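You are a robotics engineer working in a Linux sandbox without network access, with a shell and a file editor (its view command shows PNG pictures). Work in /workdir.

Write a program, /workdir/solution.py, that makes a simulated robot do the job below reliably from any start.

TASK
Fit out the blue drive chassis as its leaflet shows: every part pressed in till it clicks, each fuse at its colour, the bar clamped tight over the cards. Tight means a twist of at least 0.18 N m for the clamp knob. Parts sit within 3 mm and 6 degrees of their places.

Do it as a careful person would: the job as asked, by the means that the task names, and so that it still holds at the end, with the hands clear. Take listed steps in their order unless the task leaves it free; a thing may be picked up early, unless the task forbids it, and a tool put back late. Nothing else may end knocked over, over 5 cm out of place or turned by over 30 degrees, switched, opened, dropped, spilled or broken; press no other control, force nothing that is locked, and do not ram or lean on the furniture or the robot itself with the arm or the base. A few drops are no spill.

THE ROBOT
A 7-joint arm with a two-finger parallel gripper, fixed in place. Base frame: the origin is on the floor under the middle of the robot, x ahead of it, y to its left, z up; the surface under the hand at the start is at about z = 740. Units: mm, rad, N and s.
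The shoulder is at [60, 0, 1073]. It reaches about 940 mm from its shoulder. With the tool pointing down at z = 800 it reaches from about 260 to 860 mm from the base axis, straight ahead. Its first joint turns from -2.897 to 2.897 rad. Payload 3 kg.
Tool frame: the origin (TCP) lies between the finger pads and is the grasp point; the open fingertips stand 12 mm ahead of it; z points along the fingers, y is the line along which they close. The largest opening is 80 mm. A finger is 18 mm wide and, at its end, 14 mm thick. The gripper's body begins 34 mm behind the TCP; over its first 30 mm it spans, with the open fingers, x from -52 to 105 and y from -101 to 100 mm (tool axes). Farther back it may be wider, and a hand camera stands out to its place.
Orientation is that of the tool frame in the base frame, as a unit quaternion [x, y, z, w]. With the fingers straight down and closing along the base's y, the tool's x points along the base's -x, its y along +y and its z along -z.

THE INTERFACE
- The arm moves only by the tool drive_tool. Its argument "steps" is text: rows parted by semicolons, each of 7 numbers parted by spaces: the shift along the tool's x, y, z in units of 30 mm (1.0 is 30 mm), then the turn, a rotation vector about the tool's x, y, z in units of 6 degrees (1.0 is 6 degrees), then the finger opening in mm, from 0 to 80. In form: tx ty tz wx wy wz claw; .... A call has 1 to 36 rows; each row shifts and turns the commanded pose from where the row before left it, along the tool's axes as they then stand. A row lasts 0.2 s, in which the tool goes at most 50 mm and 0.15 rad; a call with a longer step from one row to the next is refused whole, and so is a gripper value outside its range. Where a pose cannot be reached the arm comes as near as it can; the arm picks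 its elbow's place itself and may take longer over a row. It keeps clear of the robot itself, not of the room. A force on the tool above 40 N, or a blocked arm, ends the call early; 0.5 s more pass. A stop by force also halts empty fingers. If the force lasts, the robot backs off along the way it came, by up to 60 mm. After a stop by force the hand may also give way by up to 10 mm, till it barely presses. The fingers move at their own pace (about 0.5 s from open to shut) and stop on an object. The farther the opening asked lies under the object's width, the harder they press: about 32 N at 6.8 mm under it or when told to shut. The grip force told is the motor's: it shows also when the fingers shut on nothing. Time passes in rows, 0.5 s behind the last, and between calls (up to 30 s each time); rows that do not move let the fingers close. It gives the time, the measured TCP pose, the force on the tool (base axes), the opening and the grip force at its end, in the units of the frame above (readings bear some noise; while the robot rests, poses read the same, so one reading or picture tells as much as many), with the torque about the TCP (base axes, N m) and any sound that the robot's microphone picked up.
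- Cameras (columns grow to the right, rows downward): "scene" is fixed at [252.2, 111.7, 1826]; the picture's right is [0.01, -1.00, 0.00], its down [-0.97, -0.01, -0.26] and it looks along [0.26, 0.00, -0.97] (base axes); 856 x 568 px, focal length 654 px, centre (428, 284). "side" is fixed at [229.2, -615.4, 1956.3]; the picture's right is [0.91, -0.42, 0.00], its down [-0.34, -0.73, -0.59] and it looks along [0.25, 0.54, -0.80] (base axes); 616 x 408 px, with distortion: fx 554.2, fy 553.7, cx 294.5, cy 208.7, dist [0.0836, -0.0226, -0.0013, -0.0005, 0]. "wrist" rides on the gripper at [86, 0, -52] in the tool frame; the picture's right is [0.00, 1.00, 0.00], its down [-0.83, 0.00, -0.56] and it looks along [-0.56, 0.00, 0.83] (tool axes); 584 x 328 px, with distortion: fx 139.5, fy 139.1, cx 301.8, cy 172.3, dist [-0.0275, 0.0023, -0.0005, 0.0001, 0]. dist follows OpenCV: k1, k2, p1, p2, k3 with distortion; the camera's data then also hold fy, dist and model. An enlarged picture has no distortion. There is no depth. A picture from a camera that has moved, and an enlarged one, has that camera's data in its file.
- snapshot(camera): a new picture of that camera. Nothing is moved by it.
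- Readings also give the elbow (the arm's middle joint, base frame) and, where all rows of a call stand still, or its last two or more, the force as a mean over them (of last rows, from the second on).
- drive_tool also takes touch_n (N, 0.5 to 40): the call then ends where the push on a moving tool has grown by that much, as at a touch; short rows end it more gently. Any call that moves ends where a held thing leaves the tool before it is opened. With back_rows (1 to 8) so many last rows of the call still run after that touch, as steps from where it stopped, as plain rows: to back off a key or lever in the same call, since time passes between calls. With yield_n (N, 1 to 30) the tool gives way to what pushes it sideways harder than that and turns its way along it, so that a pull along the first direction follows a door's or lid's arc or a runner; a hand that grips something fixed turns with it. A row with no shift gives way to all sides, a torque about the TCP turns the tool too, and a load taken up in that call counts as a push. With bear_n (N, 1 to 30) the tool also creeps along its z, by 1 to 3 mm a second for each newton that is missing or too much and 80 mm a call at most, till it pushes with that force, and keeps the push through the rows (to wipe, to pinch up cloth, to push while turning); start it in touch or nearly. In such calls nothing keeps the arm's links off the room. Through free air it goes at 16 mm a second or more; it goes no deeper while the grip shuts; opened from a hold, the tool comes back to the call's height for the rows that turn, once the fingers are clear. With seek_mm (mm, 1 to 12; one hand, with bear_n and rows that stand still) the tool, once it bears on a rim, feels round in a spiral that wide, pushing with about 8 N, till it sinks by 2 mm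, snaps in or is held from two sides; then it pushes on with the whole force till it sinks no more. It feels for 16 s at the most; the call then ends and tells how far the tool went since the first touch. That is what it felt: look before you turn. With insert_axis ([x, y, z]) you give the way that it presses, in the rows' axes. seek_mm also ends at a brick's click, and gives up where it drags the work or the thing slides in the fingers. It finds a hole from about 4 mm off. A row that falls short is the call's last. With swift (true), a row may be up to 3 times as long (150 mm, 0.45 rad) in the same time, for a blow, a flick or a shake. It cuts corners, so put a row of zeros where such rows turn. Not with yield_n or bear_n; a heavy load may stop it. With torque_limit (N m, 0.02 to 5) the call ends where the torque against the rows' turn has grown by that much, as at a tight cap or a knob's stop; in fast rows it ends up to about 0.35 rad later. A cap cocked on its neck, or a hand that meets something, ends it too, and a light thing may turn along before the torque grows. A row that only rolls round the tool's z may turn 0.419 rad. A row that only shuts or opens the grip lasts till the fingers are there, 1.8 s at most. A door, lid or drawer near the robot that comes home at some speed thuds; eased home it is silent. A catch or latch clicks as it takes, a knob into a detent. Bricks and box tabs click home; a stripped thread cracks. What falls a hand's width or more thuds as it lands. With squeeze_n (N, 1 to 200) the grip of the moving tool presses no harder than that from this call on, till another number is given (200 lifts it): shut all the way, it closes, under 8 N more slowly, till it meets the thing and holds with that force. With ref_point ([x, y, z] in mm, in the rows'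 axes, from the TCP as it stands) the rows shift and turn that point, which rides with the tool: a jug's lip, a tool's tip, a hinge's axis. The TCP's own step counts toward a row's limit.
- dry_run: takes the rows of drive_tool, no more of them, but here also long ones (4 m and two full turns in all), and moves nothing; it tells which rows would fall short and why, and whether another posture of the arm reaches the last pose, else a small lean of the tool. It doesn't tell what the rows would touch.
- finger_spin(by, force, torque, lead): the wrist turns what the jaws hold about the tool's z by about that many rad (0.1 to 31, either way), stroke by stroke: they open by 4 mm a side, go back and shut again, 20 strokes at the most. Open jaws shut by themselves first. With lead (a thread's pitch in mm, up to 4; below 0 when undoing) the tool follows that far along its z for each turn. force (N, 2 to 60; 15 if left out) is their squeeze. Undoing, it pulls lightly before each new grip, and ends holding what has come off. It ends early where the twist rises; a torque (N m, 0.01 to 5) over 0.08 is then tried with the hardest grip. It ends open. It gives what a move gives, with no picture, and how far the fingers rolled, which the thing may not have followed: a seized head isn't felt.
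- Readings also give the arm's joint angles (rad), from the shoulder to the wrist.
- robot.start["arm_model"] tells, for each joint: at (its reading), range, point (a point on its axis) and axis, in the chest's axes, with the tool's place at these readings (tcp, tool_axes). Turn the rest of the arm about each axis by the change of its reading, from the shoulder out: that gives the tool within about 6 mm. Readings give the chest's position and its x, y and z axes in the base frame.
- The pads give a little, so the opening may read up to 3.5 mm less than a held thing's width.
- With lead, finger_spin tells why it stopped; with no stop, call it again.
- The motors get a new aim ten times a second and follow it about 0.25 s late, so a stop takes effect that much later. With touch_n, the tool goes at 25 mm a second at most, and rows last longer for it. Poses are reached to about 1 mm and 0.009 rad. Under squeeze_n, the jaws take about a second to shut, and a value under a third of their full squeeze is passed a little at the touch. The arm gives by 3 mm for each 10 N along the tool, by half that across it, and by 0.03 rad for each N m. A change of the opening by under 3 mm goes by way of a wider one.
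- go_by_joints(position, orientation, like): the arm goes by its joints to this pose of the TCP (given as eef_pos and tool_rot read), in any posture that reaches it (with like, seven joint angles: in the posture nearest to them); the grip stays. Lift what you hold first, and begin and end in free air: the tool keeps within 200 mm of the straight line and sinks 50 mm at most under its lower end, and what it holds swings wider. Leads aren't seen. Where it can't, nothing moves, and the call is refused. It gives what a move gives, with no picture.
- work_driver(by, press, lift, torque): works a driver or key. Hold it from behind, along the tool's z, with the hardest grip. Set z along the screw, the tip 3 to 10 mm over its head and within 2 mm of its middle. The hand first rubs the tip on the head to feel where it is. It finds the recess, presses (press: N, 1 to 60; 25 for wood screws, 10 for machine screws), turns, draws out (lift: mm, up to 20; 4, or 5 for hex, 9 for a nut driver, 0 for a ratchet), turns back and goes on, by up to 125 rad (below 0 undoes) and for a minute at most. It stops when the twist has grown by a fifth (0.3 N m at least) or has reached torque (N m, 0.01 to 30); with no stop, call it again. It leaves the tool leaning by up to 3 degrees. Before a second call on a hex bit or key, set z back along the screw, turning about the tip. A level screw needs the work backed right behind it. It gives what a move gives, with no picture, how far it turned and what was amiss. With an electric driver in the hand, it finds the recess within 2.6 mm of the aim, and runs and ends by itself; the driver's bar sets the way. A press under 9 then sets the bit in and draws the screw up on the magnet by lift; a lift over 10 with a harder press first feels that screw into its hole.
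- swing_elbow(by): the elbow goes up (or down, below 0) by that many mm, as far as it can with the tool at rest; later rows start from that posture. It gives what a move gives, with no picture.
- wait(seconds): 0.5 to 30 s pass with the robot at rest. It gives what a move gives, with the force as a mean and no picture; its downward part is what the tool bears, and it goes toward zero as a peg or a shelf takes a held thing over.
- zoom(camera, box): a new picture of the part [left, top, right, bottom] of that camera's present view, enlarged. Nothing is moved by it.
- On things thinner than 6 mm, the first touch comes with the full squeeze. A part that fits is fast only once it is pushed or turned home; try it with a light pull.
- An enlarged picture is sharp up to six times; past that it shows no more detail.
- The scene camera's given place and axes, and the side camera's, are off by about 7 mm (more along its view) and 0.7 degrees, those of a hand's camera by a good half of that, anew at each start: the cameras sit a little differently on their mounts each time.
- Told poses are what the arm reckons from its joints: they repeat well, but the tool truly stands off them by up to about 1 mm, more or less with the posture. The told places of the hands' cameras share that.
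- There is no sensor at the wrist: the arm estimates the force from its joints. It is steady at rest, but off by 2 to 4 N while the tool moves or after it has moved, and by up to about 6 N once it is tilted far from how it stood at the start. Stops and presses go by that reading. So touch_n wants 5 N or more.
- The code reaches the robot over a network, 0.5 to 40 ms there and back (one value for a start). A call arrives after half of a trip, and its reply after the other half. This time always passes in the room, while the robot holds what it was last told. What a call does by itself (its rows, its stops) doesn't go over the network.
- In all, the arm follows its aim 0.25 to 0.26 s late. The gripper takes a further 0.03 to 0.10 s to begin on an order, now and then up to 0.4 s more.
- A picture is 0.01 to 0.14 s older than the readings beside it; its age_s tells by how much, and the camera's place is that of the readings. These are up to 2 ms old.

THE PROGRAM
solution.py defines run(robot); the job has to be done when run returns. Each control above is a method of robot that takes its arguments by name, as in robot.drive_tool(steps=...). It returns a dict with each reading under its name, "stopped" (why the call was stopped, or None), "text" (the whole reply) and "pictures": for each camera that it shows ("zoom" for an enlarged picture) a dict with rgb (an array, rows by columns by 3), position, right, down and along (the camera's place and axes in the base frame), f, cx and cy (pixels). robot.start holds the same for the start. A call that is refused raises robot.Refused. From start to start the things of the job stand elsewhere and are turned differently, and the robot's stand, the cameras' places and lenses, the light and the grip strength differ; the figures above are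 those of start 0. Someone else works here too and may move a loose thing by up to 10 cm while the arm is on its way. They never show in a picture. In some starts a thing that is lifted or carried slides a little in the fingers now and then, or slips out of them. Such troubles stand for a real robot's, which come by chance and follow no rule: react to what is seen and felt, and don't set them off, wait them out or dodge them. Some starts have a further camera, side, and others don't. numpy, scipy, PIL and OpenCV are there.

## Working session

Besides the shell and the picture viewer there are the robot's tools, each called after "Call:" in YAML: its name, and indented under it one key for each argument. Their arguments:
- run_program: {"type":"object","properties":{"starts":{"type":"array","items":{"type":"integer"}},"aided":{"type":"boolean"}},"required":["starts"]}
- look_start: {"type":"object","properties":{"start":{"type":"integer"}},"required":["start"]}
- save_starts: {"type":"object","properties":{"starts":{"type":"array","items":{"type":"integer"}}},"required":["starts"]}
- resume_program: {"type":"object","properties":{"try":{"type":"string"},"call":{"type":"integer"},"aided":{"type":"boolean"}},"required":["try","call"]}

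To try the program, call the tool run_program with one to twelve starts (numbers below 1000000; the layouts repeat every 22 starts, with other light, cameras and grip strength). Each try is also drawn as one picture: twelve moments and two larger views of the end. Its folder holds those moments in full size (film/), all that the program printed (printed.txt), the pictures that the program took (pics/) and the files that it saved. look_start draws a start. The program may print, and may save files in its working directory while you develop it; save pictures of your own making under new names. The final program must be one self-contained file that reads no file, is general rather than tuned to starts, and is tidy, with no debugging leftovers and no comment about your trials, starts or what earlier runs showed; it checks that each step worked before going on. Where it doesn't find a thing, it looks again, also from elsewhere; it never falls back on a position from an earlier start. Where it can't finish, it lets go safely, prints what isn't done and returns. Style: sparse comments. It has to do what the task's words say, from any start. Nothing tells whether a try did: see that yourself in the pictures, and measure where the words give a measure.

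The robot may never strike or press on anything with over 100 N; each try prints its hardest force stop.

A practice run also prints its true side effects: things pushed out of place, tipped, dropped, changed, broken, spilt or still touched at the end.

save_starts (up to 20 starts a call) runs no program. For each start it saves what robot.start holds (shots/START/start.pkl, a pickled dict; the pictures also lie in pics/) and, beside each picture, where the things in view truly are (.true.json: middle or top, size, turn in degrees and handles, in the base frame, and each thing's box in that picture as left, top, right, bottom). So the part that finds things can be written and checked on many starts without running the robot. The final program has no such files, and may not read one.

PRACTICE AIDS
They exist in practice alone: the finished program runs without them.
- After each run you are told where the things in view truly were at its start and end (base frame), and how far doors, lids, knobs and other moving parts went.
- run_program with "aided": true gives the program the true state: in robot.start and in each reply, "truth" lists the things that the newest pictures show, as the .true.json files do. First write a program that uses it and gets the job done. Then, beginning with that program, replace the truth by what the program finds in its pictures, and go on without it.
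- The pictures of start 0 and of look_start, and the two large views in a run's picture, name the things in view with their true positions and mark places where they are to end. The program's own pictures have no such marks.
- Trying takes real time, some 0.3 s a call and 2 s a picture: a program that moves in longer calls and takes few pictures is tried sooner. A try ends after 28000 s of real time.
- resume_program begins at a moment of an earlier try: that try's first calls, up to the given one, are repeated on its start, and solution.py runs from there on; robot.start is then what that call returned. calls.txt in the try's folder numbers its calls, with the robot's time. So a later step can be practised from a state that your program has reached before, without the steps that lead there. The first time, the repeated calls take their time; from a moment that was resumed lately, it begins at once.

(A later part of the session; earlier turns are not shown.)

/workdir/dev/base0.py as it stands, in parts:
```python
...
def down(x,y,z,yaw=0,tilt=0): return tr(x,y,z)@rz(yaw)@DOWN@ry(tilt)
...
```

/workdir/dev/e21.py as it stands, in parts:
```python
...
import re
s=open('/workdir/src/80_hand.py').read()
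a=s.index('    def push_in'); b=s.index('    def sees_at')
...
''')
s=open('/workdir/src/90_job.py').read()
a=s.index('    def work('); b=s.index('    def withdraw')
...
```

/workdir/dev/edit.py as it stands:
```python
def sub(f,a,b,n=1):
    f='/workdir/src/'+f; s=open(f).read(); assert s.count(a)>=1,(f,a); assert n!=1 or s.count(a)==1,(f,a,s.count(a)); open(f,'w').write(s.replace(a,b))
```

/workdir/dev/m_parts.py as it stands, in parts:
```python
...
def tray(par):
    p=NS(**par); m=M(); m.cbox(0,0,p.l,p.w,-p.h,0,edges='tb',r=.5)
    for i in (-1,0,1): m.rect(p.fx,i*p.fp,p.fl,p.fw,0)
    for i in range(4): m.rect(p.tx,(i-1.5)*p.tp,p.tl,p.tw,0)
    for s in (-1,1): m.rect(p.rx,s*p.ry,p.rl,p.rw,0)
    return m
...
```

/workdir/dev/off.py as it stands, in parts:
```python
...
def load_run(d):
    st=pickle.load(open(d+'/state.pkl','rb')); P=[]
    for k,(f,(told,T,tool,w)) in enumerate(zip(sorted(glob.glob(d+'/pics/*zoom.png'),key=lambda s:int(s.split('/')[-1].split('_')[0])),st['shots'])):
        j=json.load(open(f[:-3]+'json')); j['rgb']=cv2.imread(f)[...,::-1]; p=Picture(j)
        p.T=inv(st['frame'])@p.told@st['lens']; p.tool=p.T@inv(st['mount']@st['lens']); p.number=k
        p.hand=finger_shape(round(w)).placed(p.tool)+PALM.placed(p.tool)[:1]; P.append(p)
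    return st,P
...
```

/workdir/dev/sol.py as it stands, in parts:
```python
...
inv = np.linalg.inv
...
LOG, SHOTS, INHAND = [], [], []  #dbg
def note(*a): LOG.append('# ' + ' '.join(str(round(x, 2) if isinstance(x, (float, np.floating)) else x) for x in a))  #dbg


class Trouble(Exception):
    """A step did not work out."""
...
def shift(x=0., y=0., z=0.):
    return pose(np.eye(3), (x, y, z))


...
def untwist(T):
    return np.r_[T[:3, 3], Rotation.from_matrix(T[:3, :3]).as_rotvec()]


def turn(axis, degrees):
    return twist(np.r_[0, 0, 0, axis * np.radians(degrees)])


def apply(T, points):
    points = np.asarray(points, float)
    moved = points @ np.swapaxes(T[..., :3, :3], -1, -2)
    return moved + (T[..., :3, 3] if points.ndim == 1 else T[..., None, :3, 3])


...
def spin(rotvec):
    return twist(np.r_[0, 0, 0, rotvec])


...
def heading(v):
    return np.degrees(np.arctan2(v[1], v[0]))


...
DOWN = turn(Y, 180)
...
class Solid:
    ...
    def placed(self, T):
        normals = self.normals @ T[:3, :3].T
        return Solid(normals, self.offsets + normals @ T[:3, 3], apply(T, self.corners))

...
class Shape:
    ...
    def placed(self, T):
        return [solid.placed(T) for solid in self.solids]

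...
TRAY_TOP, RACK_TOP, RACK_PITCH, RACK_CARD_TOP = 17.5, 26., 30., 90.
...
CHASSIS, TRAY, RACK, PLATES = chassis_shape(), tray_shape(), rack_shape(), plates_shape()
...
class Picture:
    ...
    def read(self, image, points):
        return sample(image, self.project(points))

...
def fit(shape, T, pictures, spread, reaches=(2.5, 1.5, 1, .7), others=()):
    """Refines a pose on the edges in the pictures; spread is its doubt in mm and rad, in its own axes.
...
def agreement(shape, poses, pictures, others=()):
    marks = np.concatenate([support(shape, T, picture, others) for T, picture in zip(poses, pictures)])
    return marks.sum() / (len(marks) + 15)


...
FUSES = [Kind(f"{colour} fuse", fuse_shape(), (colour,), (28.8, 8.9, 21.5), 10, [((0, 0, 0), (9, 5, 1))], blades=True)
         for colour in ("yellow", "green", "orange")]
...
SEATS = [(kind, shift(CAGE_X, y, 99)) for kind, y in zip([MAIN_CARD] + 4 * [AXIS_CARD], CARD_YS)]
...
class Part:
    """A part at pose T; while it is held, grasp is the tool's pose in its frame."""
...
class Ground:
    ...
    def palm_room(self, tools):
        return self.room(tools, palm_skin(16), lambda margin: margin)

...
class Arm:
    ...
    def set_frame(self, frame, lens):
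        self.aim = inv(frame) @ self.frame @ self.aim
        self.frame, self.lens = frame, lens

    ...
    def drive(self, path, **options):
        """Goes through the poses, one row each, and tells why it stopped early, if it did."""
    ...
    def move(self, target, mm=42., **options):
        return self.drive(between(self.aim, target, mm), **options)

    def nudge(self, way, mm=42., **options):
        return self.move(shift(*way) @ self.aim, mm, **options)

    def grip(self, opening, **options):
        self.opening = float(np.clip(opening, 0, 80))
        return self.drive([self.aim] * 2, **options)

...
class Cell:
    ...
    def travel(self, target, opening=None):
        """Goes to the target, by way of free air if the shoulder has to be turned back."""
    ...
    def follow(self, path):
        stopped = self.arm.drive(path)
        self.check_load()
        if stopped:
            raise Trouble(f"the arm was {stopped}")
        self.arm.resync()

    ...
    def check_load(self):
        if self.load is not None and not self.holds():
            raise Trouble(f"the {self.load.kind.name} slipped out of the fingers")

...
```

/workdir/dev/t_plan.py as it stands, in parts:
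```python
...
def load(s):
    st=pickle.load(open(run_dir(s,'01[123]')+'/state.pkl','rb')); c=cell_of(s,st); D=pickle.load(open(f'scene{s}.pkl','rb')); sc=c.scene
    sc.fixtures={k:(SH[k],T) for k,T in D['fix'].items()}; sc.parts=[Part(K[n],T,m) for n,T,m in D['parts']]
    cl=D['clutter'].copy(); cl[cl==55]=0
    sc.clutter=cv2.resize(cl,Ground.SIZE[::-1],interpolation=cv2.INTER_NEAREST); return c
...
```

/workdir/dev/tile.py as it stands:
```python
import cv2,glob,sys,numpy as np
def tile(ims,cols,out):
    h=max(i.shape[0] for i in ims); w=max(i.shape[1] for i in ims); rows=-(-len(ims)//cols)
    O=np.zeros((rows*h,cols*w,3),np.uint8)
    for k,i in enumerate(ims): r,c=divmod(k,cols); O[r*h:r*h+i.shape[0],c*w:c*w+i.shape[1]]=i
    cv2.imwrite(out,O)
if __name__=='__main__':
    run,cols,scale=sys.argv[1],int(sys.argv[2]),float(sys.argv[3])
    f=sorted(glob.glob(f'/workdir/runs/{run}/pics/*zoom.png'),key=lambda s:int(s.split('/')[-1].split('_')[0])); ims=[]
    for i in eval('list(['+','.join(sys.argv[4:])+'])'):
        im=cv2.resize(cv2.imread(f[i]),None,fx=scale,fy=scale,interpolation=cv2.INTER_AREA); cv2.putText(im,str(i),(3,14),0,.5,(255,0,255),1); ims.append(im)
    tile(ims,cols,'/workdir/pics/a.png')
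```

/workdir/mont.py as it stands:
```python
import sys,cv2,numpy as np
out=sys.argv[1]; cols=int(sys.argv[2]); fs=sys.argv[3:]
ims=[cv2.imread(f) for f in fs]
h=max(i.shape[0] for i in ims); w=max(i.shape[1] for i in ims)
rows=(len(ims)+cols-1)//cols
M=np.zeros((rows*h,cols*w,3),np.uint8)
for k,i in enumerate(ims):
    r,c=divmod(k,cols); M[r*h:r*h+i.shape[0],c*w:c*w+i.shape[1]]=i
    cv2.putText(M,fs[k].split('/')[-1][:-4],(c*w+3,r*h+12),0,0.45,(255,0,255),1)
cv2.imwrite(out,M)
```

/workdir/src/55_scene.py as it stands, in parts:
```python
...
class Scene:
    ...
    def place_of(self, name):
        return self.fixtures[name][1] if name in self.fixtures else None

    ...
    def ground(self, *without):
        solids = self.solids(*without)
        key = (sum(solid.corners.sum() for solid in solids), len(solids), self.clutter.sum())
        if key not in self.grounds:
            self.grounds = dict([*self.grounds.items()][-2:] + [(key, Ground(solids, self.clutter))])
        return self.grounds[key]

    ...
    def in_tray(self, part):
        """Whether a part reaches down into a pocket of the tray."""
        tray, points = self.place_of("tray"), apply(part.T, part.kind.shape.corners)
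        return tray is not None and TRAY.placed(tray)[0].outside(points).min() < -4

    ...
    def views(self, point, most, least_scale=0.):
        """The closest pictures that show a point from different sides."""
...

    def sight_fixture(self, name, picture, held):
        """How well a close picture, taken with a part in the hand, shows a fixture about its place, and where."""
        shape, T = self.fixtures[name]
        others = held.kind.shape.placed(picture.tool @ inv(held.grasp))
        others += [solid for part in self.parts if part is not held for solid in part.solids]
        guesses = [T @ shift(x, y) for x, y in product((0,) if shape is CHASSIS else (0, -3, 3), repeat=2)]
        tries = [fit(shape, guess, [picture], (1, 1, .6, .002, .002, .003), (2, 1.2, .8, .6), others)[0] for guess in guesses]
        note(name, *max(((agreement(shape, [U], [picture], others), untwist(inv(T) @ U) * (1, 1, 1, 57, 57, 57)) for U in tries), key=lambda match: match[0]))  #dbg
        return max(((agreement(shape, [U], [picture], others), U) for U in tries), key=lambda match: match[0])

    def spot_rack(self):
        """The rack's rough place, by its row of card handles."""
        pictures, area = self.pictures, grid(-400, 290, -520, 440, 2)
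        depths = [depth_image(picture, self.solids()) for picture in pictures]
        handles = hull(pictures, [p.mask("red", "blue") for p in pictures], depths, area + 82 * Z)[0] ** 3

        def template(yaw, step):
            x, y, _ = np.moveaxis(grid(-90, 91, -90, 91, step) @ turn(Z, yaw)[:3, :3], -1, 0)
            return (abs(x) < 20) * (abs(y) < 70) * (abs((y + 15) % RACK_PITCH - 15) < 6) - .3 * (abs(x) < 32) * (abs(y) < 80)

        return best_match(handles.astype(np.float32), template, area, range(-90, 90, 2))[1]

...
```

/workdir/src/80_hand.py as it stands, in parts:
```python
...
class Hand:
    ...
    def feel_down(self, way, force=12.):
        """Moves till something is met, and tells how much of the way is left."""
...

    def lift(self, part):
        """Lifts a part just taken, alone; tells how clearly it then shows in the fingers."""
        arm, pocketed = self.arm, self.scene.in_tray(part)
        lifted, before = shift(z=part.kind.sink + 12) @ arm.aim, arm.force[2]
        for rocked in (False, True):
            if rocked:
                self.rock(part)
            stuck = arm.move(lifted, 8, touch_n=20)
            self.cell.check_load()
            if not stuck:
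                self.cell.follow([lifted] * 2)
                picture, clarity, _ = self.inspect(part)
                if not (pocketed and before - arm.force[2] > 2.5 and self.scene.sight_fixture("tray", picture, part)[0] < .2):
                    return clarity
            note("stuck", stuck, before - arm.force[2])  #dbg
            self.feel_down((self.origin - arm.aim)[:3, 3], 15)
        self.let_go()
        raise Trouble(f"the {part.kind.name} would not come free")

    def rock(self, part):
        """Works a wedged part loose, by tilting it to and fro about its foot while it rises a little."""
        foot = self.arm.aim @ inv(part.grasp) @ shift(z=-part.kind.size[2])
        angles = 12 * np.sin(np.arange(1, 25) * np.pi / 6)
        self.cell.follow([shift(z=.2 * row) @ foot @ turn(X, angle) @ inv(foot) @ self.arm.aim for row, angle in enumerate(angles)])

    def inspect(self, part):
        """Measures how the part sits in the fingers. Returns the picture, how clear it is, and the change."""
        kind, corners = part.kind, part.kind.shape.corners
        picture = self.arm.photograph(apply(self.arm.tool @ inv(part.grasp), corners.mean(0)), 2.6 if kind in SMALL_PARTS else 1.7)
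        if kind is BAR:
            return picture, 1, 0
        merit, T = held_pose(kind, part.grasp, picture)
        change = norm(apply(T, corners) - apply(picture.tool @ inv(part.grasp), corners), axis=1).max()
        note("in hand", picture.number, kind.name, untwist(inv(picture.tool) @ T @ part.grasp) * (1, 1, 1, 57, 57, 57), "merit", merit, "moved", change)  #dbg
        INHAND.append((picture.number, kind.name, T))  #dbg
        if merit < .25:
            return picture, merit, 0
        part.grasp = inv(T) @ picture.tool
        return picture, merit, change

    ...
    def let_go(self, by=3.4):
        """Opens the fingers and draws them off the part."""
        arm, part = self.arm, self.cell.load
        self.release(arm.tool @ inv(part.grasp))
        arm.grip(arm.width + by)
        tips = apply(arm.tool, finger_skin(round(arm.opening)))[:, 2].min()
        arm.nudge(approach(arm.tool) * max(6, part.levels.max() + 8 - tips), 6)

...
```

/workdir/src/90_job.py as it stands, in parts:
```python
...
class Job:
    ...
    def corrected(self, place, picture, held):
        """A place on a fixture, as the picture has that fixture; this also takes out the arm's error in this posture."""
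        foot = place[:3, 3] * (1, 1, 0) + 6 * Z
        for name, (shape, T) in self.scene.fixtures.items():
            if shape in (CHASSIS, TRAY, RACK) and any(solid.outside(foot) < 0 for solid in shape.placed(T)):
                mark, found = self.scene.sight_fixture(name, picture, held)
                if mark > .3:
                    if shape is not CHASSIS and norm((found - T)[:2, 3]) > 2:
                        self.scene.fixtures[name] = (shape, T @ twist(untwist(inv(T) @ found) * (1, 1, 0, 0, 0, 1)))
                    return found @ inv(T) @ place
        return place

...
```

Call:
resume_program:
  try: "024_start61"
  call: 360

```text
start 61: the program ran to its end; ended at 527 s after 18 calls; force stops 0; side effects: du fuse2 is still touched; picture: runs/025_start61/film.png
truly, at the start (base frame, mm): retaining bar middle [564.0, 55.0, 756.0], turned -86.0 degrees; main card middle [623.0, 345.0, 788.0], turned -88.0 degrees; axis card middle [620.0, 402.0, 788.0], turned -88.0 degrees; axis card middle [625.0, 282.0, 788.0], turned -88.0 degrees; axis card middle [622.0, 372.0, 788.0], turned -88.0 degrees; axis card middle [624.0, 312.0, 788.0], turned -88.0 degrees; yellow fuse middle [610.0, -190.0, 763.0], turned -90.0 degrees; green fuse middle [553.0, -317.0, 744.0], turned -155.0 degrees; orange fuse middle [586.0, -145.0, 764.0], turned 90.0 degrees; relay middle [426.0, -217.0, 758.0], turned -103.0 degrees; relay middle [843.0, -228.0, 754.0], turned -94.0 degrees; terminal block middle [648.0, -95.0, 754.0], turned -56.0 degrees; terminal block middle [807.0, -92.0, 754.0], turned -163.0 degrees; terminal block middle [547.0, -217.0, 754.0], turned 124.0 degrees; terminal block middle [479.0, 67.0, 754.0], turned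 -136.0 degrees; clamp knob middle [747.0, 300.0, 748.0], turned 79.0 degrees
truly, at the end (base frame, mm): retaining bar middle [564.0, 55.0, 756.0], turned -86.0 degrees; main card middle [750.0, 139.0, 798.0], turned -90.0 degrees; axis card middle [751.0, 41.0, 797.0], turned -90.0 degrees; axis card middle [750.0, 73.0, 797.0], turned -90.0 degrees; axis card middle [750.0, 8.0, 798.0], turned -90.0 degrees; axis card middle [750.0, 105.0, 798.0], turned -90.0 degrees; yellow fuse middle [653.0, 200.0, 770.0], turned 90.0 degrees; green fuse middle [653.0, 173.0, 770.0], turned 90.0 degrees; orange fuse middle [597.0, -143.0, 785.0], turned 90.0 degrees; relay middle [426.0, -217.0, 758.0], turned -103.0 degrees; relay middle [843.0, -228.0, 754.0], turned -94.0 degrees; terminal block middle [648.0, -95.0, 754.0], turned -56.0 degrees; terminal block middle [807.0, -92.0, 754.0], turned -163.0 degrees; terminal block middle [547.0, -217.0, 754.0], turned 124.0 degrees; terminal block middle [479.0, 67.0, 754.0], turned -136.0 degrees; clamp knob middle [747.0, 300.0, 748.0], turned 79.0 degrees
514.2 [-120.93 -218.     37.15] tilt [ 0.12 -0.2 ] yaw -0.5 err [-0.35  0.61 -0.56] F [-2.6, -0.9, 1.2] Tz -0.19 w 8.2 38.0 q [-0.124, 0.531, -0.124, 
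# 5 [-0.12, -0.08, -0.19] None
515.3 [-119.64 -218.1    38.55] tilt [0.14 4.61] yaw -0.5 err [-0.8   0.53 -0.17] F [-0.7, 0.1, -2.3] Tz -0.25 w 8.2 37.5 q [-0.094, 0.548, -0.154, 2.
# 10 [-0.13, -0.13, -0.25] None
516.5 [-117.14 -218.5    39.15] tilt [0.16 9.67] yaw -0.5 err [-0.14  0.14 -0.42] F [-0.9, 1.7, -1.5] Tz -0.18 w 8.2 38.1 q [-0.077, 0.576, -0.173, 2.
# 15 [-0.29, -0.16, -0.18] None
517.6 [-115.04 -217.61   40.15] tilt [ 0.32 14.5 ] yaw -0.6 err [ 0.07  1.06 -0.12] F [0.8, 1.5, -1.7] Tz -0.04 w 8.2 38.0 q [-0.066, 0.607, -0.182, 1
# 20 [-0.22, -0.42, -0.04] None
518.7 [-113.04 -218.01   40.66] tilt [ 0.46 19.61] yaw -0.6 err [ 0.11  0.67 -0.14] F [0.3, 2.4, -1.3] Tz 0.08 w 8.2 37.9 q [-0.061, 0.649, -0.188, 1.
# 25 [-0.47, -0.23, 0.08] None
519.8 [-111.44 -218.01   40.66] tilt [ 0.49 24.28] yaw -0.6 err [-0.28  0.69 -0.49] F [-0.3, 0.7, -0.9] Tz -0.03 w 8.2 38.4 q [-0.056, 0.695, -0.192, 
# 30 [-0.25, -0.33, -0.03] None
520.9 [-109.14 -217.81   40.46] tilt [ 0.38 29.46] yaw -0.5 err [ 0.01  0.9  -0.87] F [0.0, 0.3, -0.8] Tz -0.04 w 8.2 37.7 q [-0.054, 0.75, -0.194, 1.
# 35 [-0.21, -0.28, -0.04] None
522.0 [-106.94 -218.01   40.57] tilt [ 0.68 34.35] yaw -0.6 err [ 0.19  0.72 -0.77] F [2.8, 0.0, -1.4] Tz -0.07 w 8.2 37.6 q [-0.056, 0.812, -0.194, 1
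# 40 [-0.18, -0.33, -0.07] None
523.1 [-105.14 -217.51   40.27] tilt [ 0.43 39.32] yaw -0.5 err [-0.02  1.24 -0.89] F [-1.7, 1.4, -0.6] Tz 0.0 w 8.2 37.9 q [-0.056, 0.878, -0.194, 1.
# 45 [-0.21, -0.3, 0.0] None
524.2 [-103.04 -218.62   40.57] tilt [ 0.58 44.32] yaw -0.5 err [ 0.09  0.15 -0.24] F [0.2, 1.6, -2.1] Tz 0.16 w 8.2 38.1 q [-0.063, 0.953, -0.192, 1.
# 50 [-0.16, -0.12, 0.16] None
526.0 [-103.36 -218.62   55.17] tilt [ 0.65 44.58] yaw -0.4 err [-0.24  0.15 -0.64] F [1.3, 0.4, -2.4] Tz 0.02 w 8.2 38.5 q [-0.059, 0.927, -0.194, 1.
527.0 [-103.16 -218.62   55.67] tilt [ 0.65 44.58] yaw -0.4 err [-0.04  0.15 -0.14] F [1.5, 1.0, -2.1] Tz 0.05 w 8.2 37.8 q [-0.059, 0.927, -0.194, 1.
```

```bash
cd /workdir; ls runs/025_start61/pics; python3 mont.py pics/a.png 3 runs/025_start61/pics/*zoom.png; ls -la pics/a.png
```

```text
403_zoom.json
403_zoom.png
406_zoom.json
406_zoom.png
410_zoom.json
410_zoom.png
413_zoom.json
413_zoom.png
416_zoom.json
416_zoom.png
419_zoom.json
419_zoom.png
-rw-r--r-- 1 agent agent 1500882 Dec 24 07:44 pics/a.png
```

View /workdir/pics/a.png

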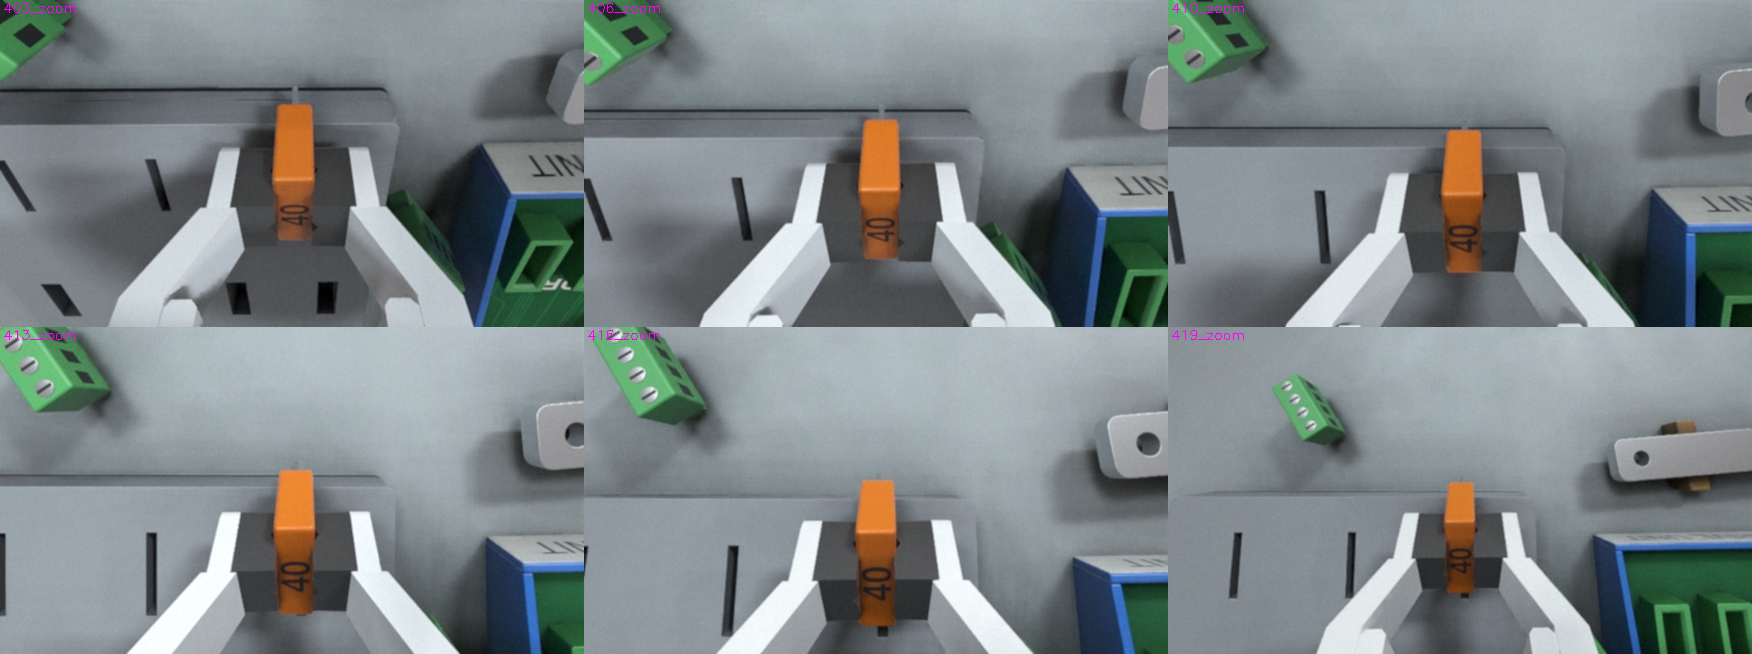

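```bash
cd /workdir/dev; cat > s3.py <<'EOF'
from off import *
import re,os,sys
np.set_printoptions(precision=1,suppress=True)
def best(guesses,p,held,spread,reaches):
    out=[]
    for g in guesses:
        T,_=fit(TRAY,g,[p],spread,reaches,held); out.append(round(agreement(TRAY,[T],[p],held),2))
    return max(out)
for d in sorted(glob.glob('/workdir/runs/02*')+glob.glob('/workdir/runs/01[5-9]*'))[::-1]:
    if not os.path.exists(d+'/state.pkl'): continue
    L=[l for l in open(d+'/log.txt') if l.startswith('#')]
    ns=[]
    for i,l in enumerate(L[:-2]):
        m=re.match(r'# plan \w+ fuse \[([^]]*)\]',l)
        if m and L[i+2].startswith('# in hand'):
            x,y,z=map(float,m.group(1).split())
            if z>25 and y<-180 and y>-345 and x>-125: ns.append((int(L[i+2].split()[3]),np.array([x,y,TRAY_TOP])))
    if not ns: continue
    st,P=load_run(d); tray=st['fix']['tray']; H={n:T for n,k,T in st['inhand']}
    for n,foot in ns:
        p=P[n]; held=FUSES[2].shape.placed(H[n]); t=time.time()
        rest=best([tray@shift(x,y) for x,y in product((0,-3,3),repeat=2)],p,held,(1,1,.6,.002,.002,.003),(2,1.2,.8,.6))
        g=[shift(*foot+22*Z)@spin(np.radians((a,b,0)))@shift(*-foot)@tray for a,b in product((0,-6,6),repeat=2)]
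        up=best(g,p,held,(2,2,3,.03,.03,.01),(4,2.5,1.5,.8))
        print(d[-11:],n,foot[:2],rest,up,'<<<' if up>rest else '',round(time.time()-t,1),flush=True)
EOF
timeout 550 python3 s3.py
```

```text
024_start61 63 [ -98.9 -265. ] 0.56 0.15  0.3
024_start61 82 [ -23.5 -241.8] 0.66 0.18  0.2
024_start61 89 [-122. -217.] 0.17 0.39 <<< 0.3
024_start61 95 [-122.  -218.2] 0.09 0.4 <<< 0.2
024_start61 101 [-122.3 -216.2] 0.31 0.45 <<< 0.2
024_start60 63 [ -97.3 -265. ] 0.75 0.28  0.3
024_start60 78 [ -23.1 -243. ] 0.7 0.2  0.3
024_start60 81 [ -97.7 -218.9] 0.73 0.16  0.3
024_start58 65 [-100.2 -264.9] 0.83 0.14  0.3
024_start58 79 [ -23.4 -245.3] 0.71 0.15  0.3
024_start58 105 [ -25.4 -248.8] 0.82 0.26  0.2
024_start57 61 [ -96.6 -265.4] 0.72 0.34  0.3
024_start57 64 [ -96.8 -311.4] 0.55 0.22  0.2
024_start57 67 [ -96.9 -219.9] 0.77 0.21  0.3
022_start47 67 [ -97.8 -264.9] 0.59 0.06  0.2
022_start47 82 [ -23.4 -210.8] 0.66 0.11  0.2
022_start47 97 [ -23.  -205.7] 0.54 0.2  0.2
022_start36 66 [ -98.8 -264.6] 0.64 0.12  0.2
022_start36 84 [ -25.2 -286.5] 0.77 0.21  0.3
022_start36 113 [ -22.8 -248.6] 0.1 0.87 <<< 0.3
022_start35 60 [ -98.9 -264.9] 0.71 0.31  0.3
022_start35 63 [ -98.8 -310.9] 0.57 0.19  0.2
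022_start35 69 [ -23.8 -321.5] 0.66 0.23  0.2
022_start35 72 [ -98.8 -218.8] 0.58 0.07  0.2
022_start35 78 [ -23.8 -321.9] 0.81 0.22  0.2
022_start35 89 [ -25.9 -318.6] 0.82 0.19  0.2
021_start26 70 [ -98.2 -264.8] 0.61 0.17  0.2
021_start26 73 [ -98.1 -310.9] 0.7 0.08  0.2
021_start26 93 [ -23.6 -287. ] 0.79 0.16  0.2
021_start25 67 [ -97.6 -264.7] 0.81 0.26  0.3
021_start25 82 [ -23.  -242.9] 0.79 0.26  0.2
021_start22 63 [ -98.2 -265.3] 0.61 0.16  0.2
021_start22 78 [ -23.3 -243.4] 0.75 0.25  0.2
021_start22 81 [ -98.2 -219.2] 0.74 0.17  0.2
019_start42 72 [ -23.3 -287.1] 0.86 0.2  0.3
019_start42 75 [ -98.9 -311.3] 0.77 0.05  0.2
019_start42 113 [ -24.3 -324.8] 0.82 0.12  0.2
019_start34 94 [ -23.5 -211. ] 0.74 0.13  0.2
019_start34 108 [ -23.8 -248.8] 0.74 0.16  0.2
019_start34 123 [ -23.4 -325.8] 0.22 0.31 <<< 0.2
019_start27 83 [ -99.7 -264.9] 0.76 0.2  0.3
019_start27 98 [ -23.5 -249.2] 0.64 0.12  0.2
019_start27 133 [ -26.  -243.8] 0.66 0.14  0.3
/018_start9 62 [ -98.4 -265.1] 0.52 0.15  0.2
/018_start9 77 [ -23.5 -286.6] 0.72 0.21  0.2
/018_start9 80 [ -98.6 -219.2] 0.67 0.16  0.3
/018_start1 66 [   1.1 -275.6] 0.79 0.16  0.3
/018_start1 69 [ -76.5 -300.9] 0.67 0.18  0.2
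/018_start1 90 [   1.1 -273.2] 0.82 0.2  0.3
/015_start8 324 [ -87.  -257.4] 0.58 0.15  0.2
/015_start8 332 [ -10.4 -306.4] 0.49 0.18  0.2
/015_start8 444 [ -87.8 -206.6] 0.33 0.27  0.2
/015_start6 66 [ -90.2 -271.5] 0.54 0.18  0.2
/015_start6 94 [ -16.4 -292.3] 0.53 0.2  0.2
/015_start6 141 [ -17.9 -297.6] 0.53 0.18  0.2
/015_start2 125 [ -98.8 -265. ] 0.73 0.22  0.3
/015_start2 192 [ -24.5 -248.5] 0.8 0.19  0.3
/015_start2 214 [ -23.9 -210.8] 0.7 0.18  0.3
/015_start2 233 [ -98.5 -219. ] 0.56 0.05  0.3
015_start10 67 [-110.6 -265.2] 0.54 0.17  0.2
015_start10 75 [ -42.4 -317.8] 0.74 0.14  0.2
015_start10 79 [-111.7 -311.2] 0.7 0.22  0.2
015_start10 131 [ -35.4 -282.6] 0.77 0.24  0.3
```

```bash
cd /workdir/dev; cat lay.py | head -30
```

```text
from coarse import *
from meas import tile
C=pickle.load(open('coarse.pkl','rb')); ims=[]
for k in range(22):
    d=pickle.load(open(f'../shots/{k}/start.pkl','rb')); x,y,yaw=C[k]; T=tr(x,y,740)@rz(yaw); s=2.2
    o=ortho(d['pictures']['scene'],T,-400,300,-600,480,s,5)[...,::-1].copy()
    o=(255*(o/255.)**.8).astype(np.uint8)
    th={}
    for f in glob.glob(f'../shots/{k}/pics/*.true.json'):
        for t in json.load(open(f))['things']: th[tuple(t['centre'])]=t
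    for t in th.values():
        if 'card' in t['name'] or 'bar' in t['name']: continue
        q=inv(T)@[*t['centre'],1]; u=(int((480-q[1])/s),int((300-q[0])/s))
        cv2.circle(o,u,13,(0,0,255) if t['tilt']>5 else (255,255,255),1)
    cv2.putText(o,str(k),(4,300),0,.9,(255,0,255),2); ims.append(o)
tile(ims[:12],4,'../pics/a.png'); tile(ims[12:],4,'../pics/b.png')
```

```bash
cd /workdir; python3 - <<'EOF'
import re
p='/workdir/src/80_hand.py'; s=open(p).read()
a=s.index('    def lift(self, part):'); b=s.index('    def inspect(self, part):')
s=s[:a]+'''    def lift(self, part):
        """Lifts a part just taken, alone; tells how clearly it then shows in the fingers."""
        arm, height = self.arm, part.kind.sink + 12
        lifted, pocketed = shift(z=height) @ arm.aim, part.kind in FUSES and self.scene.in_tray(part)
        stuck = arm.move(lifted, 8, touch_n=20)
        self.cell.check_load()
        if not stuck:
            self.cell.follow([lifted] * 2)
            picture, clarity, _ = self.inspect(part)
            if not (pocketed and self.scene.tray_came_up(picture, part, height)):
                return clarity
        self.feel_down((self.origin - arm.aim)[:3, 3], 15)
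        self.let_go()
        if pocketed:
            self.pry(part)
        raise Trouble(f"the {part.kind.name} did not come free")

    def pry(self, part):
        """Tips a fuse that is caught in the tray out over its bottom edge, inwards, so that the tray stays down."""
        arm, (length, width, height), ground = self.arm, part.kind.size, self.scene.ground(part)
        inwards = part.T[:3, 0] * np.sign(part.T[:3, 0] @ (self.scene.place_of("tray") - part.T)[:3, 3])
        edge = shift(*apply(part.T, -height * Z)) @ turn(Z, heading(inwards)) @ shift(length / 2)
        for tipped in (0, 40):
            hold = shift(*apply(turn(Y, tipped), (-length / 2, 0, height - 5))) @ turn(Y, -15) @ DOWN
            arc = np.array([edge @ turn(Y, angle) @ hold for angle in range(0, 66, 5)])
            if ground.palm_room(arc).min() < 0:
                break
            self.cell.travel(shift(z=30) @ arc[0], width + 10)
            if self.feel_down(-30 * Z) < 3:
                arm.grip(0)
                arm.drive([*arc[1:], arc[-1]])
                arm.grip(width + 10)
            arm.nudge(30 * Z, 8)
        part.T, part.merit = edge @ turn(Y, 90) @ shift(-length / 2, 0, height), 0

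'''+s[b:]
open(p,'w').write(s)
p='/workdir/src/55_scene.py'; s=open(p).read()
a=s.index('    def sight_fixture('); b=s.index('    def spot_rack(self):')
s=s[:a]+'''    def best_fit(self, shape, guesses, picture, held, spread=(1, 1, .6, .002, .002, .003), reaches=(2, 1.2, .8, .6)):
        """How well a close picture, taken with a part in the hand, shows a fixture near one of the guesses, and where."""
        others = held.kind.shape.placed(picture.tool @ inv(held.grasp))
        others += [solid for part in self.parts if part is not held for solid in part.solids]
        tries = [fit(shape, guess, [picture], spread, reaches, others)[0] for guess in guesses]
        return max(((agreement(shape, [T], [picture], others), T) for T in tries), key=lambda match: match[0])

    def sight_fixture(self, name, picture, held):
        shape, T = self.fixtures[name]
        guesses = [T @ shift(x, y) for x, y in product((0,) if shape is CHASSIS else (0, -3, 3), repeat=2)]
        return self.best_fit(shape, guesses, picture, held)

    def tray_came_up(self, picture, held, height):
        """Whether the tray shows better hanging from a part that was lifted out of it than lying on the table."""
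        foot = shift(*held.middle * (1, 1, 0) + TRAY_TOP * Z)
        guesses = [shift(z=height) @ foot @ spin(np.radians((a, b, 0))) @ inv(foot) @ self.place_of("tray")
                   for a, b in product(range(-9, 10, 3), repeat=2)]
        hanging, _ = self.best_fit(TRAY, guesses, picture, held, (2, 2, 3, .03, .03, .01), (4, 2.5, 1.5, .8))
        note("tray", hanging, self.sight_fixture("tray", picture, held)[0])  #dbg
        return hanging > max(.36, self.sight_fixture("tray", picture, held)[0])

'''+s[b:]
open(p,'w').write(s)
p='/workdir/src/90_job.py'; s=open(p).read()
s=s.replace('''                mark, found = self.scene.sight_fixture(name, picture, held)
''','''                mark, found = self.scene.sight_fixture(name, picture, held)
                note(name, untwist(inv(T) @ found) * (1, 1, 1, 57, 57, 57), mark)  #dbg
''')
open(p,'w').write(s)
EOF
cat > dev/x_rock.py <<'EOF'


def run(robot):
    st = pickle.load(open('/workdir/runs/024_start61/state.pkl', 'rb'))
    now = robot.start
    robot.start = pickle.load(open('/workdir/shots/17/start.pkl', 'rb'))
    job = Job(robot); arm, sc = job.arm, job.scene
    arm.reading = now; arm.aim = arm.tool; arm.opening = 0
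    arm.mount = st['mount']
    arm.set_frame(st['frame'], st['lens'])
    sc.clutter[:] = 0
    sc.fixtures['tray'] = (TRAY, shift(-27, -262.6, -.3))
    sc.parts = [Part(k, T, 1, True) for k, T in SEATS[:7]]
    part = Part(FUSES[2], shift(-122.5, -218.3, 28.94 + 10.75) @ turn(Z, -.5))
    sc.parts.append(part)
    part.grasp = inv(part.T) @ arm.tool
    job.cell.load, job.hand.origin = part, arm.tool
    try:
        note("clarity", job.hand.lift(part))
    except Exception: traceback.print_exc()
    job.cell.views(part.middle)
    print("\n".join(l[:130] for l in LOG))
EOF
./build.sh dev dev/x_rock.py; cd dev; sed -i 's/product((0,-6,6),repeat=2)/product(range(-9,10,3),repeat=2)/' s3.py; timeout 300 python3 s3.py | awk '{print $0}' | sort -k6,6 | awk '$0 ~ /<<</ || NR%4==0'
```

```text
2534 solution.py
022_start36 113 [ -22.8 -248.6] 0.1 0.87 <<< 0.9
019_start34 123 [ -23.4 -325.8] 0.22 0.32 <<< 0.7
/015_start8 444 [ -87.8 -206.6] 0.33 0.34 <<< 0.8
024_start61 95 [-122.  -218.2] 0.09 0.4 <<< 0.7
/015_start8 332 [ -10.4 -306.4] 0.49 0.28  0.7
/015_start6 66 [ -90.2 -271.5] 0.54 0.2  0.7
/015_start8 324 [ -87.  -257.4] 0.58 0.17  0.7
021_start26 70 [ -98.2 -264.8] 0.61 0.2  0.7
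024_start61 89 [-122. -217.] 0.17 0.65 <<< 0.7
019_start27 133 [ -26.  -243.8] 0.66 0.16  0.9
/018_start1 69 [ -76.5 -300.9] 0.67 0.19  0.6
022_start35 60 [ -98.9 -264.9] 0.71 0.33  0.8
024_start60 81 [ -97.7 -218.9] 0.73 0.2  0.8
021_start22 78 [ -23.3 -243.4] 0.75 0.25  0.8
022_start36 84 [ -25.2 -286.5] 0.77 0.23  1.0
024_start61 101 [-122.3 -216.2] 0.31 0.77 <<< 0.8
021_start25 82 [ -23.  -242.9] 0.79 0.26  0.7
/018_start1 90 [   1.1 -273.2] 0.82 0.33  0.8
019_start42 72 [ -23.3 -287.1] 0.86 0.23  0.8
021_start26 93 [ -23.6 -287. ] 0.79 0.16  0.7
```

Call:
resume_program:
  try: "024_start61"
  call: 360

```text
start 61: the program ran to its end; ended at 538 s after 19 calls; force stops 0; side effects: none; picture: runs/026_start61/film.png
truly, at the start (base frame, mm): retaining bar middle [564.0, 55.0, 756.0], turned -86.0 degrees; main card middle [623.0, 345.0, 788.0], turned -88.0 degrees; axis card middle [620.0, 402.0, 788.0], turned -88.0 degrees; axis card middle [625.0, 282.0, 788.0], turned -88.0 degrees; axis card middle [622.0, 372.0, 788.0], turned -88.0 degrees; axis card middle [624.0, 312.0, 788.0], turned -88.0 degrees; yellow fuse middle [610.0, -190.0, 763.0], turned -90.0 degrees; green fuse middle [553.0, -317.0, 744.0], turned -155.0 degrees; orange fuse middle [586.0, -145.0, 764.0], turned 90.0 degrees; relay middle [426.0, -217.0, 758.0], turned -103.0 degrees; relay middle [843.0, -228.0, 754.0], turned -94.0 degrees; terminal block middle [648.0, -95.0, 754.0], turned -56.0 degrees; terminal block middle [807.0, -92.0, 754.0], turned -163.0 degrees; terminal block middle [547.0, -217.0, 754.0], turned 124.0 degrees; terminal block middle [479.0, 67.0, 754.0], turned -136.0 degrees; clamp knob middle [747.0, 300.0, 748.0],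 turned 79.0 degrees
truly, at the end (base frame, mm): retaining bar middle [564.0, 55.0, 756.0], turned -86.0 degrees; main card middle [750.0, 139.0, 798.0], turned -90.0 degrees; axis card middle [751.0, 41.0, 797.0], turned -90.0 degrees; axis card middle [750.0, 73.0, 797.0], turned -90.0 degrees; axis card middle [750.0, 8.0, 798.0], turned -90.0 degrees; axis card middle [750.0, 105.0, 798.0], turned -90.0 degrees; yellow fuse middle [653.0, 200.0, 770.0], turned 90.0 degrees; green fuse middle [653.0, 173.0, 770.0], turned 90.0 degrees; orange fuse middle [603.0, -142.0, 768.0], turned 89.0 degrees; relay middle [426.0, -217.0, 758.0], turned -103.0 degrees; relay middle [843.0, -228.0, 754.0], turned -94.0 degrees; terminal block middle [648.0, -95.0, 754.0], turned -56.0 degrees; terminal block middle [807.0, -92.0, 754.0], turned -163.0 degrees; terminal block middle [547.0, -217.0, 754.0], turned 124.0 degrees; terminal block middle [479.0, 67.0, 754.0], turned -136.0 degrees; clamp knob middle [747.0, 300.0, 748.0], turned 79.0 degrees
Traceback (most recent call last):
  File "solution.py", line 2531, in run
    note("clarity", job.hand.lift(part))
                    ~~~~~~~~~~~~~^^^^^^
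  File "solution.py", line 2171, in lift
    raise Trouble(f"the {part.kind.name} did not come free")
<run_path>.Trouble: the orange fuse did not come free
514.5 [-122.77 -217.9    58.04] tilt [ 0.32 -4.9 ] yaw -0.5 err [-0.53  0.7  -0.5 ] F [-0.8, 2.1, -4.5] Tz -0.23 w 8.2 38.2 q [-0.
515.4 [-122.47 -217.9    58.24] tilt [ 0.21 -5.24] yaw -0.4 err [-0.23  0.7  -0.3 ] F [-0.2, 0.5, -4.2] Tz -0.24 w 8.2 38.0 q [-0.
# in hand 0 orange fuse [ 0.01 -0.07 -0.03 -0.14 -0.72  0.  ] merit 0.74 moved 0.38
# tray 0.69 0.2
518.0 [-122.43 -218.2    37.24] tilt [-0.25 -5.7 ] yaw -0.5 err [-0.2  0.4  0.7] F [-0.3, 2.3, -1.0] Tz -0.18 w 8.2 37.9 q [-0.171
518.9 [-122.43 -218.5    36.14] tilt [ 0.21 -5.13] yaw -0.4 err [-0.2  0.1 -0.4] F [-0.3, 1.7, 0.5] Tz -0.13 w 11.3 0.0 q [-0.176,
520.4 [-121.97 -218.8    61.94] tilt [ 0.21 -5.13] yaw -0.4 err [ 0.26 -0.09 -0.05] F [-1.3, 1.1, -1.4] Tz -0.16 w 11.3 0.0 q [-0.
521.3 [-122.7  -218.2    81.24] tilt [ 0.21 -5.13] yaw -0.4 err [-0.47  0.51 -0.76] F [-0.5, 0.9, 0.5] Tz -0.21 w 11.3 0.0 q [-0.1
523.0 [-122.48 -218.4    65.74] tilt [ -0.11 -15.02] yaw -0.9 err [-0.18 -0.33  0.33] F [-0.5, 1.3, 0.8] Tz -0.23 w 19.1 0.0 q [-0
524.9 [-122.23 -218.6    35.84] tilt [ -0.11 -15.02] yaw -0.9 err [ 0.13 -0.41  0.32] F [-0.2, 1.3, 0.2] Tz 0.03 w 19.1 0.1 q [-0.
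526.0 [-122.33 -218.3    35.74] tilt [ -0.23 -15.02] yaw -0.9 err [ 0.03 -0.11  0.22] F [0.5, 2.0, 0.2] Tz 0.02 w 8.2 38.0 q [-0.3
529.3 [ -97.84 -218.22   39.18] tilt [ 0.72 49.45] yaw -0.8 err [1.19 0.11 0.24] F [0.4, 1.6, -0.8] Tz 0.06 w 8.6 38.1 q [-0.049, 
530.4 [ -98.74 -218.32   39.08] tilt [ 0.78 50.07] yaw -0.9 err [0.29 0.01 0.14] F [-0.1, 1.1, -1.2] Tz 0.01 w 18.3 0.0 q [-0.049,
531.7 [ -97.88 -218.42   69.38] tilt [ 0.61 49.96] yaw -0.8 err [ 1.15 -0.09  0.44] F [0.4, 1.5, -1.2] Tz -0.08 w 18.3 0.0 q [-0.0
534.1 [  -2.7  -219.7   211.02] tilt [-0.23  0.14] yaw -0.3 err [ 0.46 -0.45  0.95] F [-0.6, 2.2, -0.4] Tz -0.22 w 79.6 0.0 q [-0.
535.9 [-117.99 -281.01  173.45] tilt [-0.23  0.14] yaw -0.3 err [-0.13  0.37 -0.28] F [-0.8, 2.0, -0.5] Tz -0.15 w 79.6 0.1 q [-0.
537.8 [ -83.79 -154.94  173.81] tilt [ 0.22 -0.15] yaw -30.3 err [0.68 0.02 0.08] F [-0.7, 1.8, -0.5] Tz -0.2 w 79.6 0.1 q [0.103,
```

```bash
cd /workdir; python3 mont.py pics/a.png 2 runs/026_start61/pics/*zoom.png
```

```text
(no output)
```

View /workdir/pics/a.png

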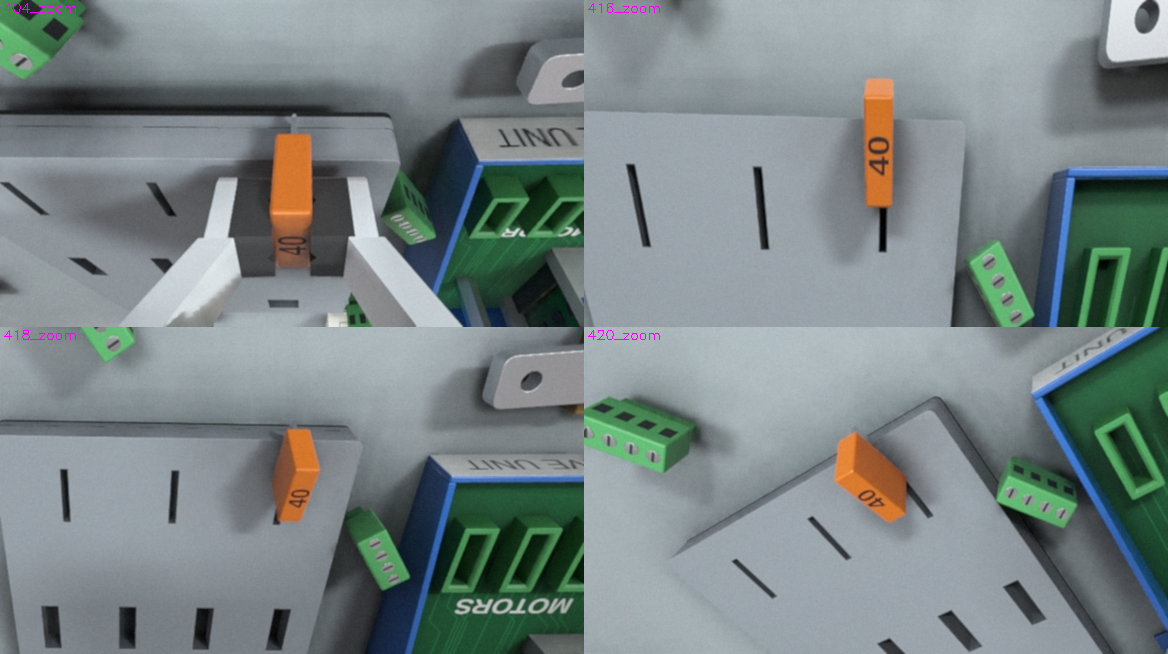

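```bash
cd /workdir; cat > /tmp/e.py <<'EOF'
import sys; sys.path.insert(0,'/workdir/dev')
from edit import sub
sub('80_hand.py','''        for tipped in (0, 40):
''','''        for tipped, sweep in ((0, 65), (42, 50)):
''')
sub('80_hand.py','''range(0, 66, 5)])
            if ground.palm_room(arc).min() < 0:
                break
''','''range(0, sweep + 1, 5)])
            arc = arc[np.minimum.accumulate(ground.palm_room(arc)) >= 0]
            if len(arc) < 2:
                break
''')
EOF
python3 /tmp/e.py; ./build.sh dev dev/x_rock.py
```

```text
2535 solution.py
```

Call:
resume_program:
  try: "024_start61"
  call: 360

```text
start 61: the program ran to its end; ended at 549 s after 25 calls; force stops 0; side effects: none; picture: runs/027_start61/film.png
truly, at the start (base frame, mm): retaining bar middle [564.0, 55.0, 756.0], turned -86.0 degrees; main card middle [623.0, 345.0, 788.0], turned -88.0 degrees; axis card middle [620.0, 402.0, 788.0], turned -88.0 degrees; axis card middle [625.0, 282.0, 788.0], turned -88.0 degrees; axis card middle [622.0, 372.0, 788.0], turned -88.0 degrees; axis card middle [624.0, 312.0, 788.0], turned -88.0 degrees; yellow fuse middle [610.0, -190.0, 763.0], turned -90.0 degrees; green fuse middle [553.0, -317.0, 744.0], turned -155.0 degrees; orange fuse middle [586.0, -145.0, 764.0], turned 90.0 degrees; relay middle [426.0, -217.0, 758.0], turned -103.0 degrees; relay middle [843.0, -228.0, 754.0], turned -94.0 degrees; terminal block middle [648.0, -95.0, 754.0], turned -56.0 degrees; terminal block middle [807.0, -92.0, 754.0], turned -163.0 degrees; terminal block middle [547.0, -217.0, 754.0], turned 124.0 degrees; terminal block middle [479.0, 67.0, 754.0], turned -136.0 degrees; clamp knob middle [747.0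, 300.0, 748.0], turned 79.0 degrees
truly, at the end (base frame, mm): retaining bar middle [564.0, 55.0, 756.0], turned -86.0 degrees; main card middle [750.0, 139.0, 798.0], turned -90.0 degrees; axis card middle [751.0, 41.0, 797.0], turned -90.0 degrees; axis card middle [750.0, 73.0, 797.0], turned -90.0 degrees; axis card middle [750.0, 8.0, 798.0], turned -90.0 degrees; axis card middle [750.0, 105.0, 798.0], turned -90.0 degrees; yellow fuse middle [653.0, 200.0, 770.0], turned 90.0 degrees; green fuse middle [653.0, 173.0, 770.0], turned 90.0 degrees; orange fuse middle [613.0, -143.0, 770.0], turned 89.0 degrees; relay middle [426.0, -217.0, 758.0], turned -103.0 degrees; relay middle [843.0, -228.0, 754.0], turned -94.0 degrees; terminal block middle [648.0, -95.0, 754.0], turned -56.0 degrees; terminal block middle [807.0, -92.0, 754.0], turned -163.0 degrees; terminal block middle [547.0, -217.0, 754.0], turned 124.0 degrees; terminal block middle [479.0, 67.0, 754.0], turned -136.0 degrees; clamp knob middle [747.0, 300.0, 748.0], turned 79.0 degrees
y 0.69 0.2
518.2 [-122.13 -218.6    37.24] tilt [-0.25 -5.7 ] yaw -0.5 err [ 0.1 -0.   0.7] F [-1.6, 3.1, 1.3] Tz -0.11 w 8.2 37.9 q [-0.173,
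519.1 [-122.03 -218.9    36.04] tilt [ 0.21 -5.13] yaw -0.4 err [ 0.2 -0.3 -0.5] F [-0.2, 1.3, 0.3] Tz -0.05 w 11.3 0.0 q [-0.176,
520.6 [-121.97 -218.5    62.14] tilt [ 0.21 -5.13] yaw -0.4 err [0.26 0.21 0.05] F [-0.9, 0.7, 0.4] Tz -0.23 w 11.3 0.0 q [-0.162,
521.5 [-122.2  -218.1    81.44] tilt [ 0.21 -5.13] yaw -0.4 err [ 0.03  0.61 -0.65] F [0.5, 0.6, 0.1] Tz -0.21 w 11.3 0.0 q [-0.15
523.2 [-122.18 -218.4    65.34] tilt [ -0.13 -15.15] yaw -1.0 err [-0.18  0.07 -0.07] F [-1.1, 1.5, 0.4] Tz -0.21 w 19.1 0.0 q [-0
525.1 [-121.93 -218.7    35.84] tilt [ -0.12 -15.15] yaw -0.9 err [ 0.13 -0.25  0.46] F [1.0, 2.1, -0.7] Tz -0.03 w 19.1 0.1 q [-0
526.2 [-122.13 -218.5    35.44] tilt [ -0.12 -15.15] yaw -0.9 err [-0.07 -0.05  0.06] F [0.6, 1.6, 0.8] Tz 0.02 w 8.2 38.0 q [-0.3
529.5 [ -97.64 -218.62   39.48] tilt [ 1.01 49.34] yaw -0.9 err [1.09 0.11 0.54] F [1.3, 1.5, -1.3] Tz 0.05 w 8.6 38.7 q [-0.052, 
530.6 [ -98.64 -219.02   39.18] tilt [ 0.73 49.96] yaw -0.8 err [ 0.09 -0.29  0.24] F [0.5, 1.0, -1.1] Tz -0.04 w 18.3 0.0 q [-0.0
531.9 [ -97.68 -218.52   69.08] tilt [ 0.73 49.81] yaw -0.8 err [1.05 0.21 0.14] F [0.5, 1.4, -0.6] Tz -0.04 w 18.3 0.0 q [-0.047,
534.6 [-106.39 -218.61   70.97] tilt [ -0.36 -14.9 ] yaw -1.0 err [0.87 0.02 0.16] F [-1.3, 1.0, -0.1] Tz -0.15 w 18.3 0.1 q [-0.2
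536.5 [-106.44 -219.31   41.57] tilt [ -0.24 -14.9 ] yaw -1.0 err [ 0.51 -0.68  0.7 ] F [-0.5, 2.2, 0.7] Tz -0.22 w 18.3 0.0 q [-0
537.6 [-106.64 -219.01   41.17] tilt [ -0.11 -14.9 ] yaw -0.9 err [ 0.31 -0.38  0.3 ] F [-0.8, 0.5, -0.1] Tz -0.17 w 8.6 38.3 q [-
540.4 [ -91.14 -219.43   40.59] tilt [ 0.71 34.6 ] yaw -1.1 err [-0.54 -0.61  7.86] F [-9.1, 2.3, 18.4] Tz 0.17 w 8.2 38.6 q [-0.0
541.9 [ -90.84 -218.93   40.09] tilt [ 0.67 34.6 ] yaw -1.0 err [-0.23 -0.11  7.36] F [1.2, 0.2, -1.7] Tz 0.06 w 19.1 0.1 q [-0.00
543.2 [ -90.37 -219.03   63.39] tilt [ 0.59 34.97] yaw -1.1 err [ 0.23 -0.21  0.66] F [0.3, 1.4, -0.9] Tz 0.01 w 19.1 0.0 q [-0.00
545.3 [  -3.3  -220.2   210.52] tilt [ 0.   -0.09] yaw -0.3 err [-0.44 -0.55  0.45] F [-0.6, 0.6, 0.9] Tz -0.17 w 80.0 0.1 q [-0.0
547.0 [-117.89 -281.71  173.85] tilt [ 0.   -0.09] yaw -0.3 err [-0.33  0.07  0.12] F [-0.6, 0.9, -0.5] Tz -0.18 w 80.0 0.0 q [-0.
549.0 [ -83.99 -155.44  173.71] tilt [-0.3   0.11] yaw -30.2 err [ 0.18 -0.08 -0.02] F [-0.6, 2.2, 0.8] Tz -0.2 w 80.0 0.1 q [0.14
```

```bash
cd /workdir; python3 mont.py pics/a.png 2 runs/027_start61/pics/*zoom.png
```

```text
(no output)
```

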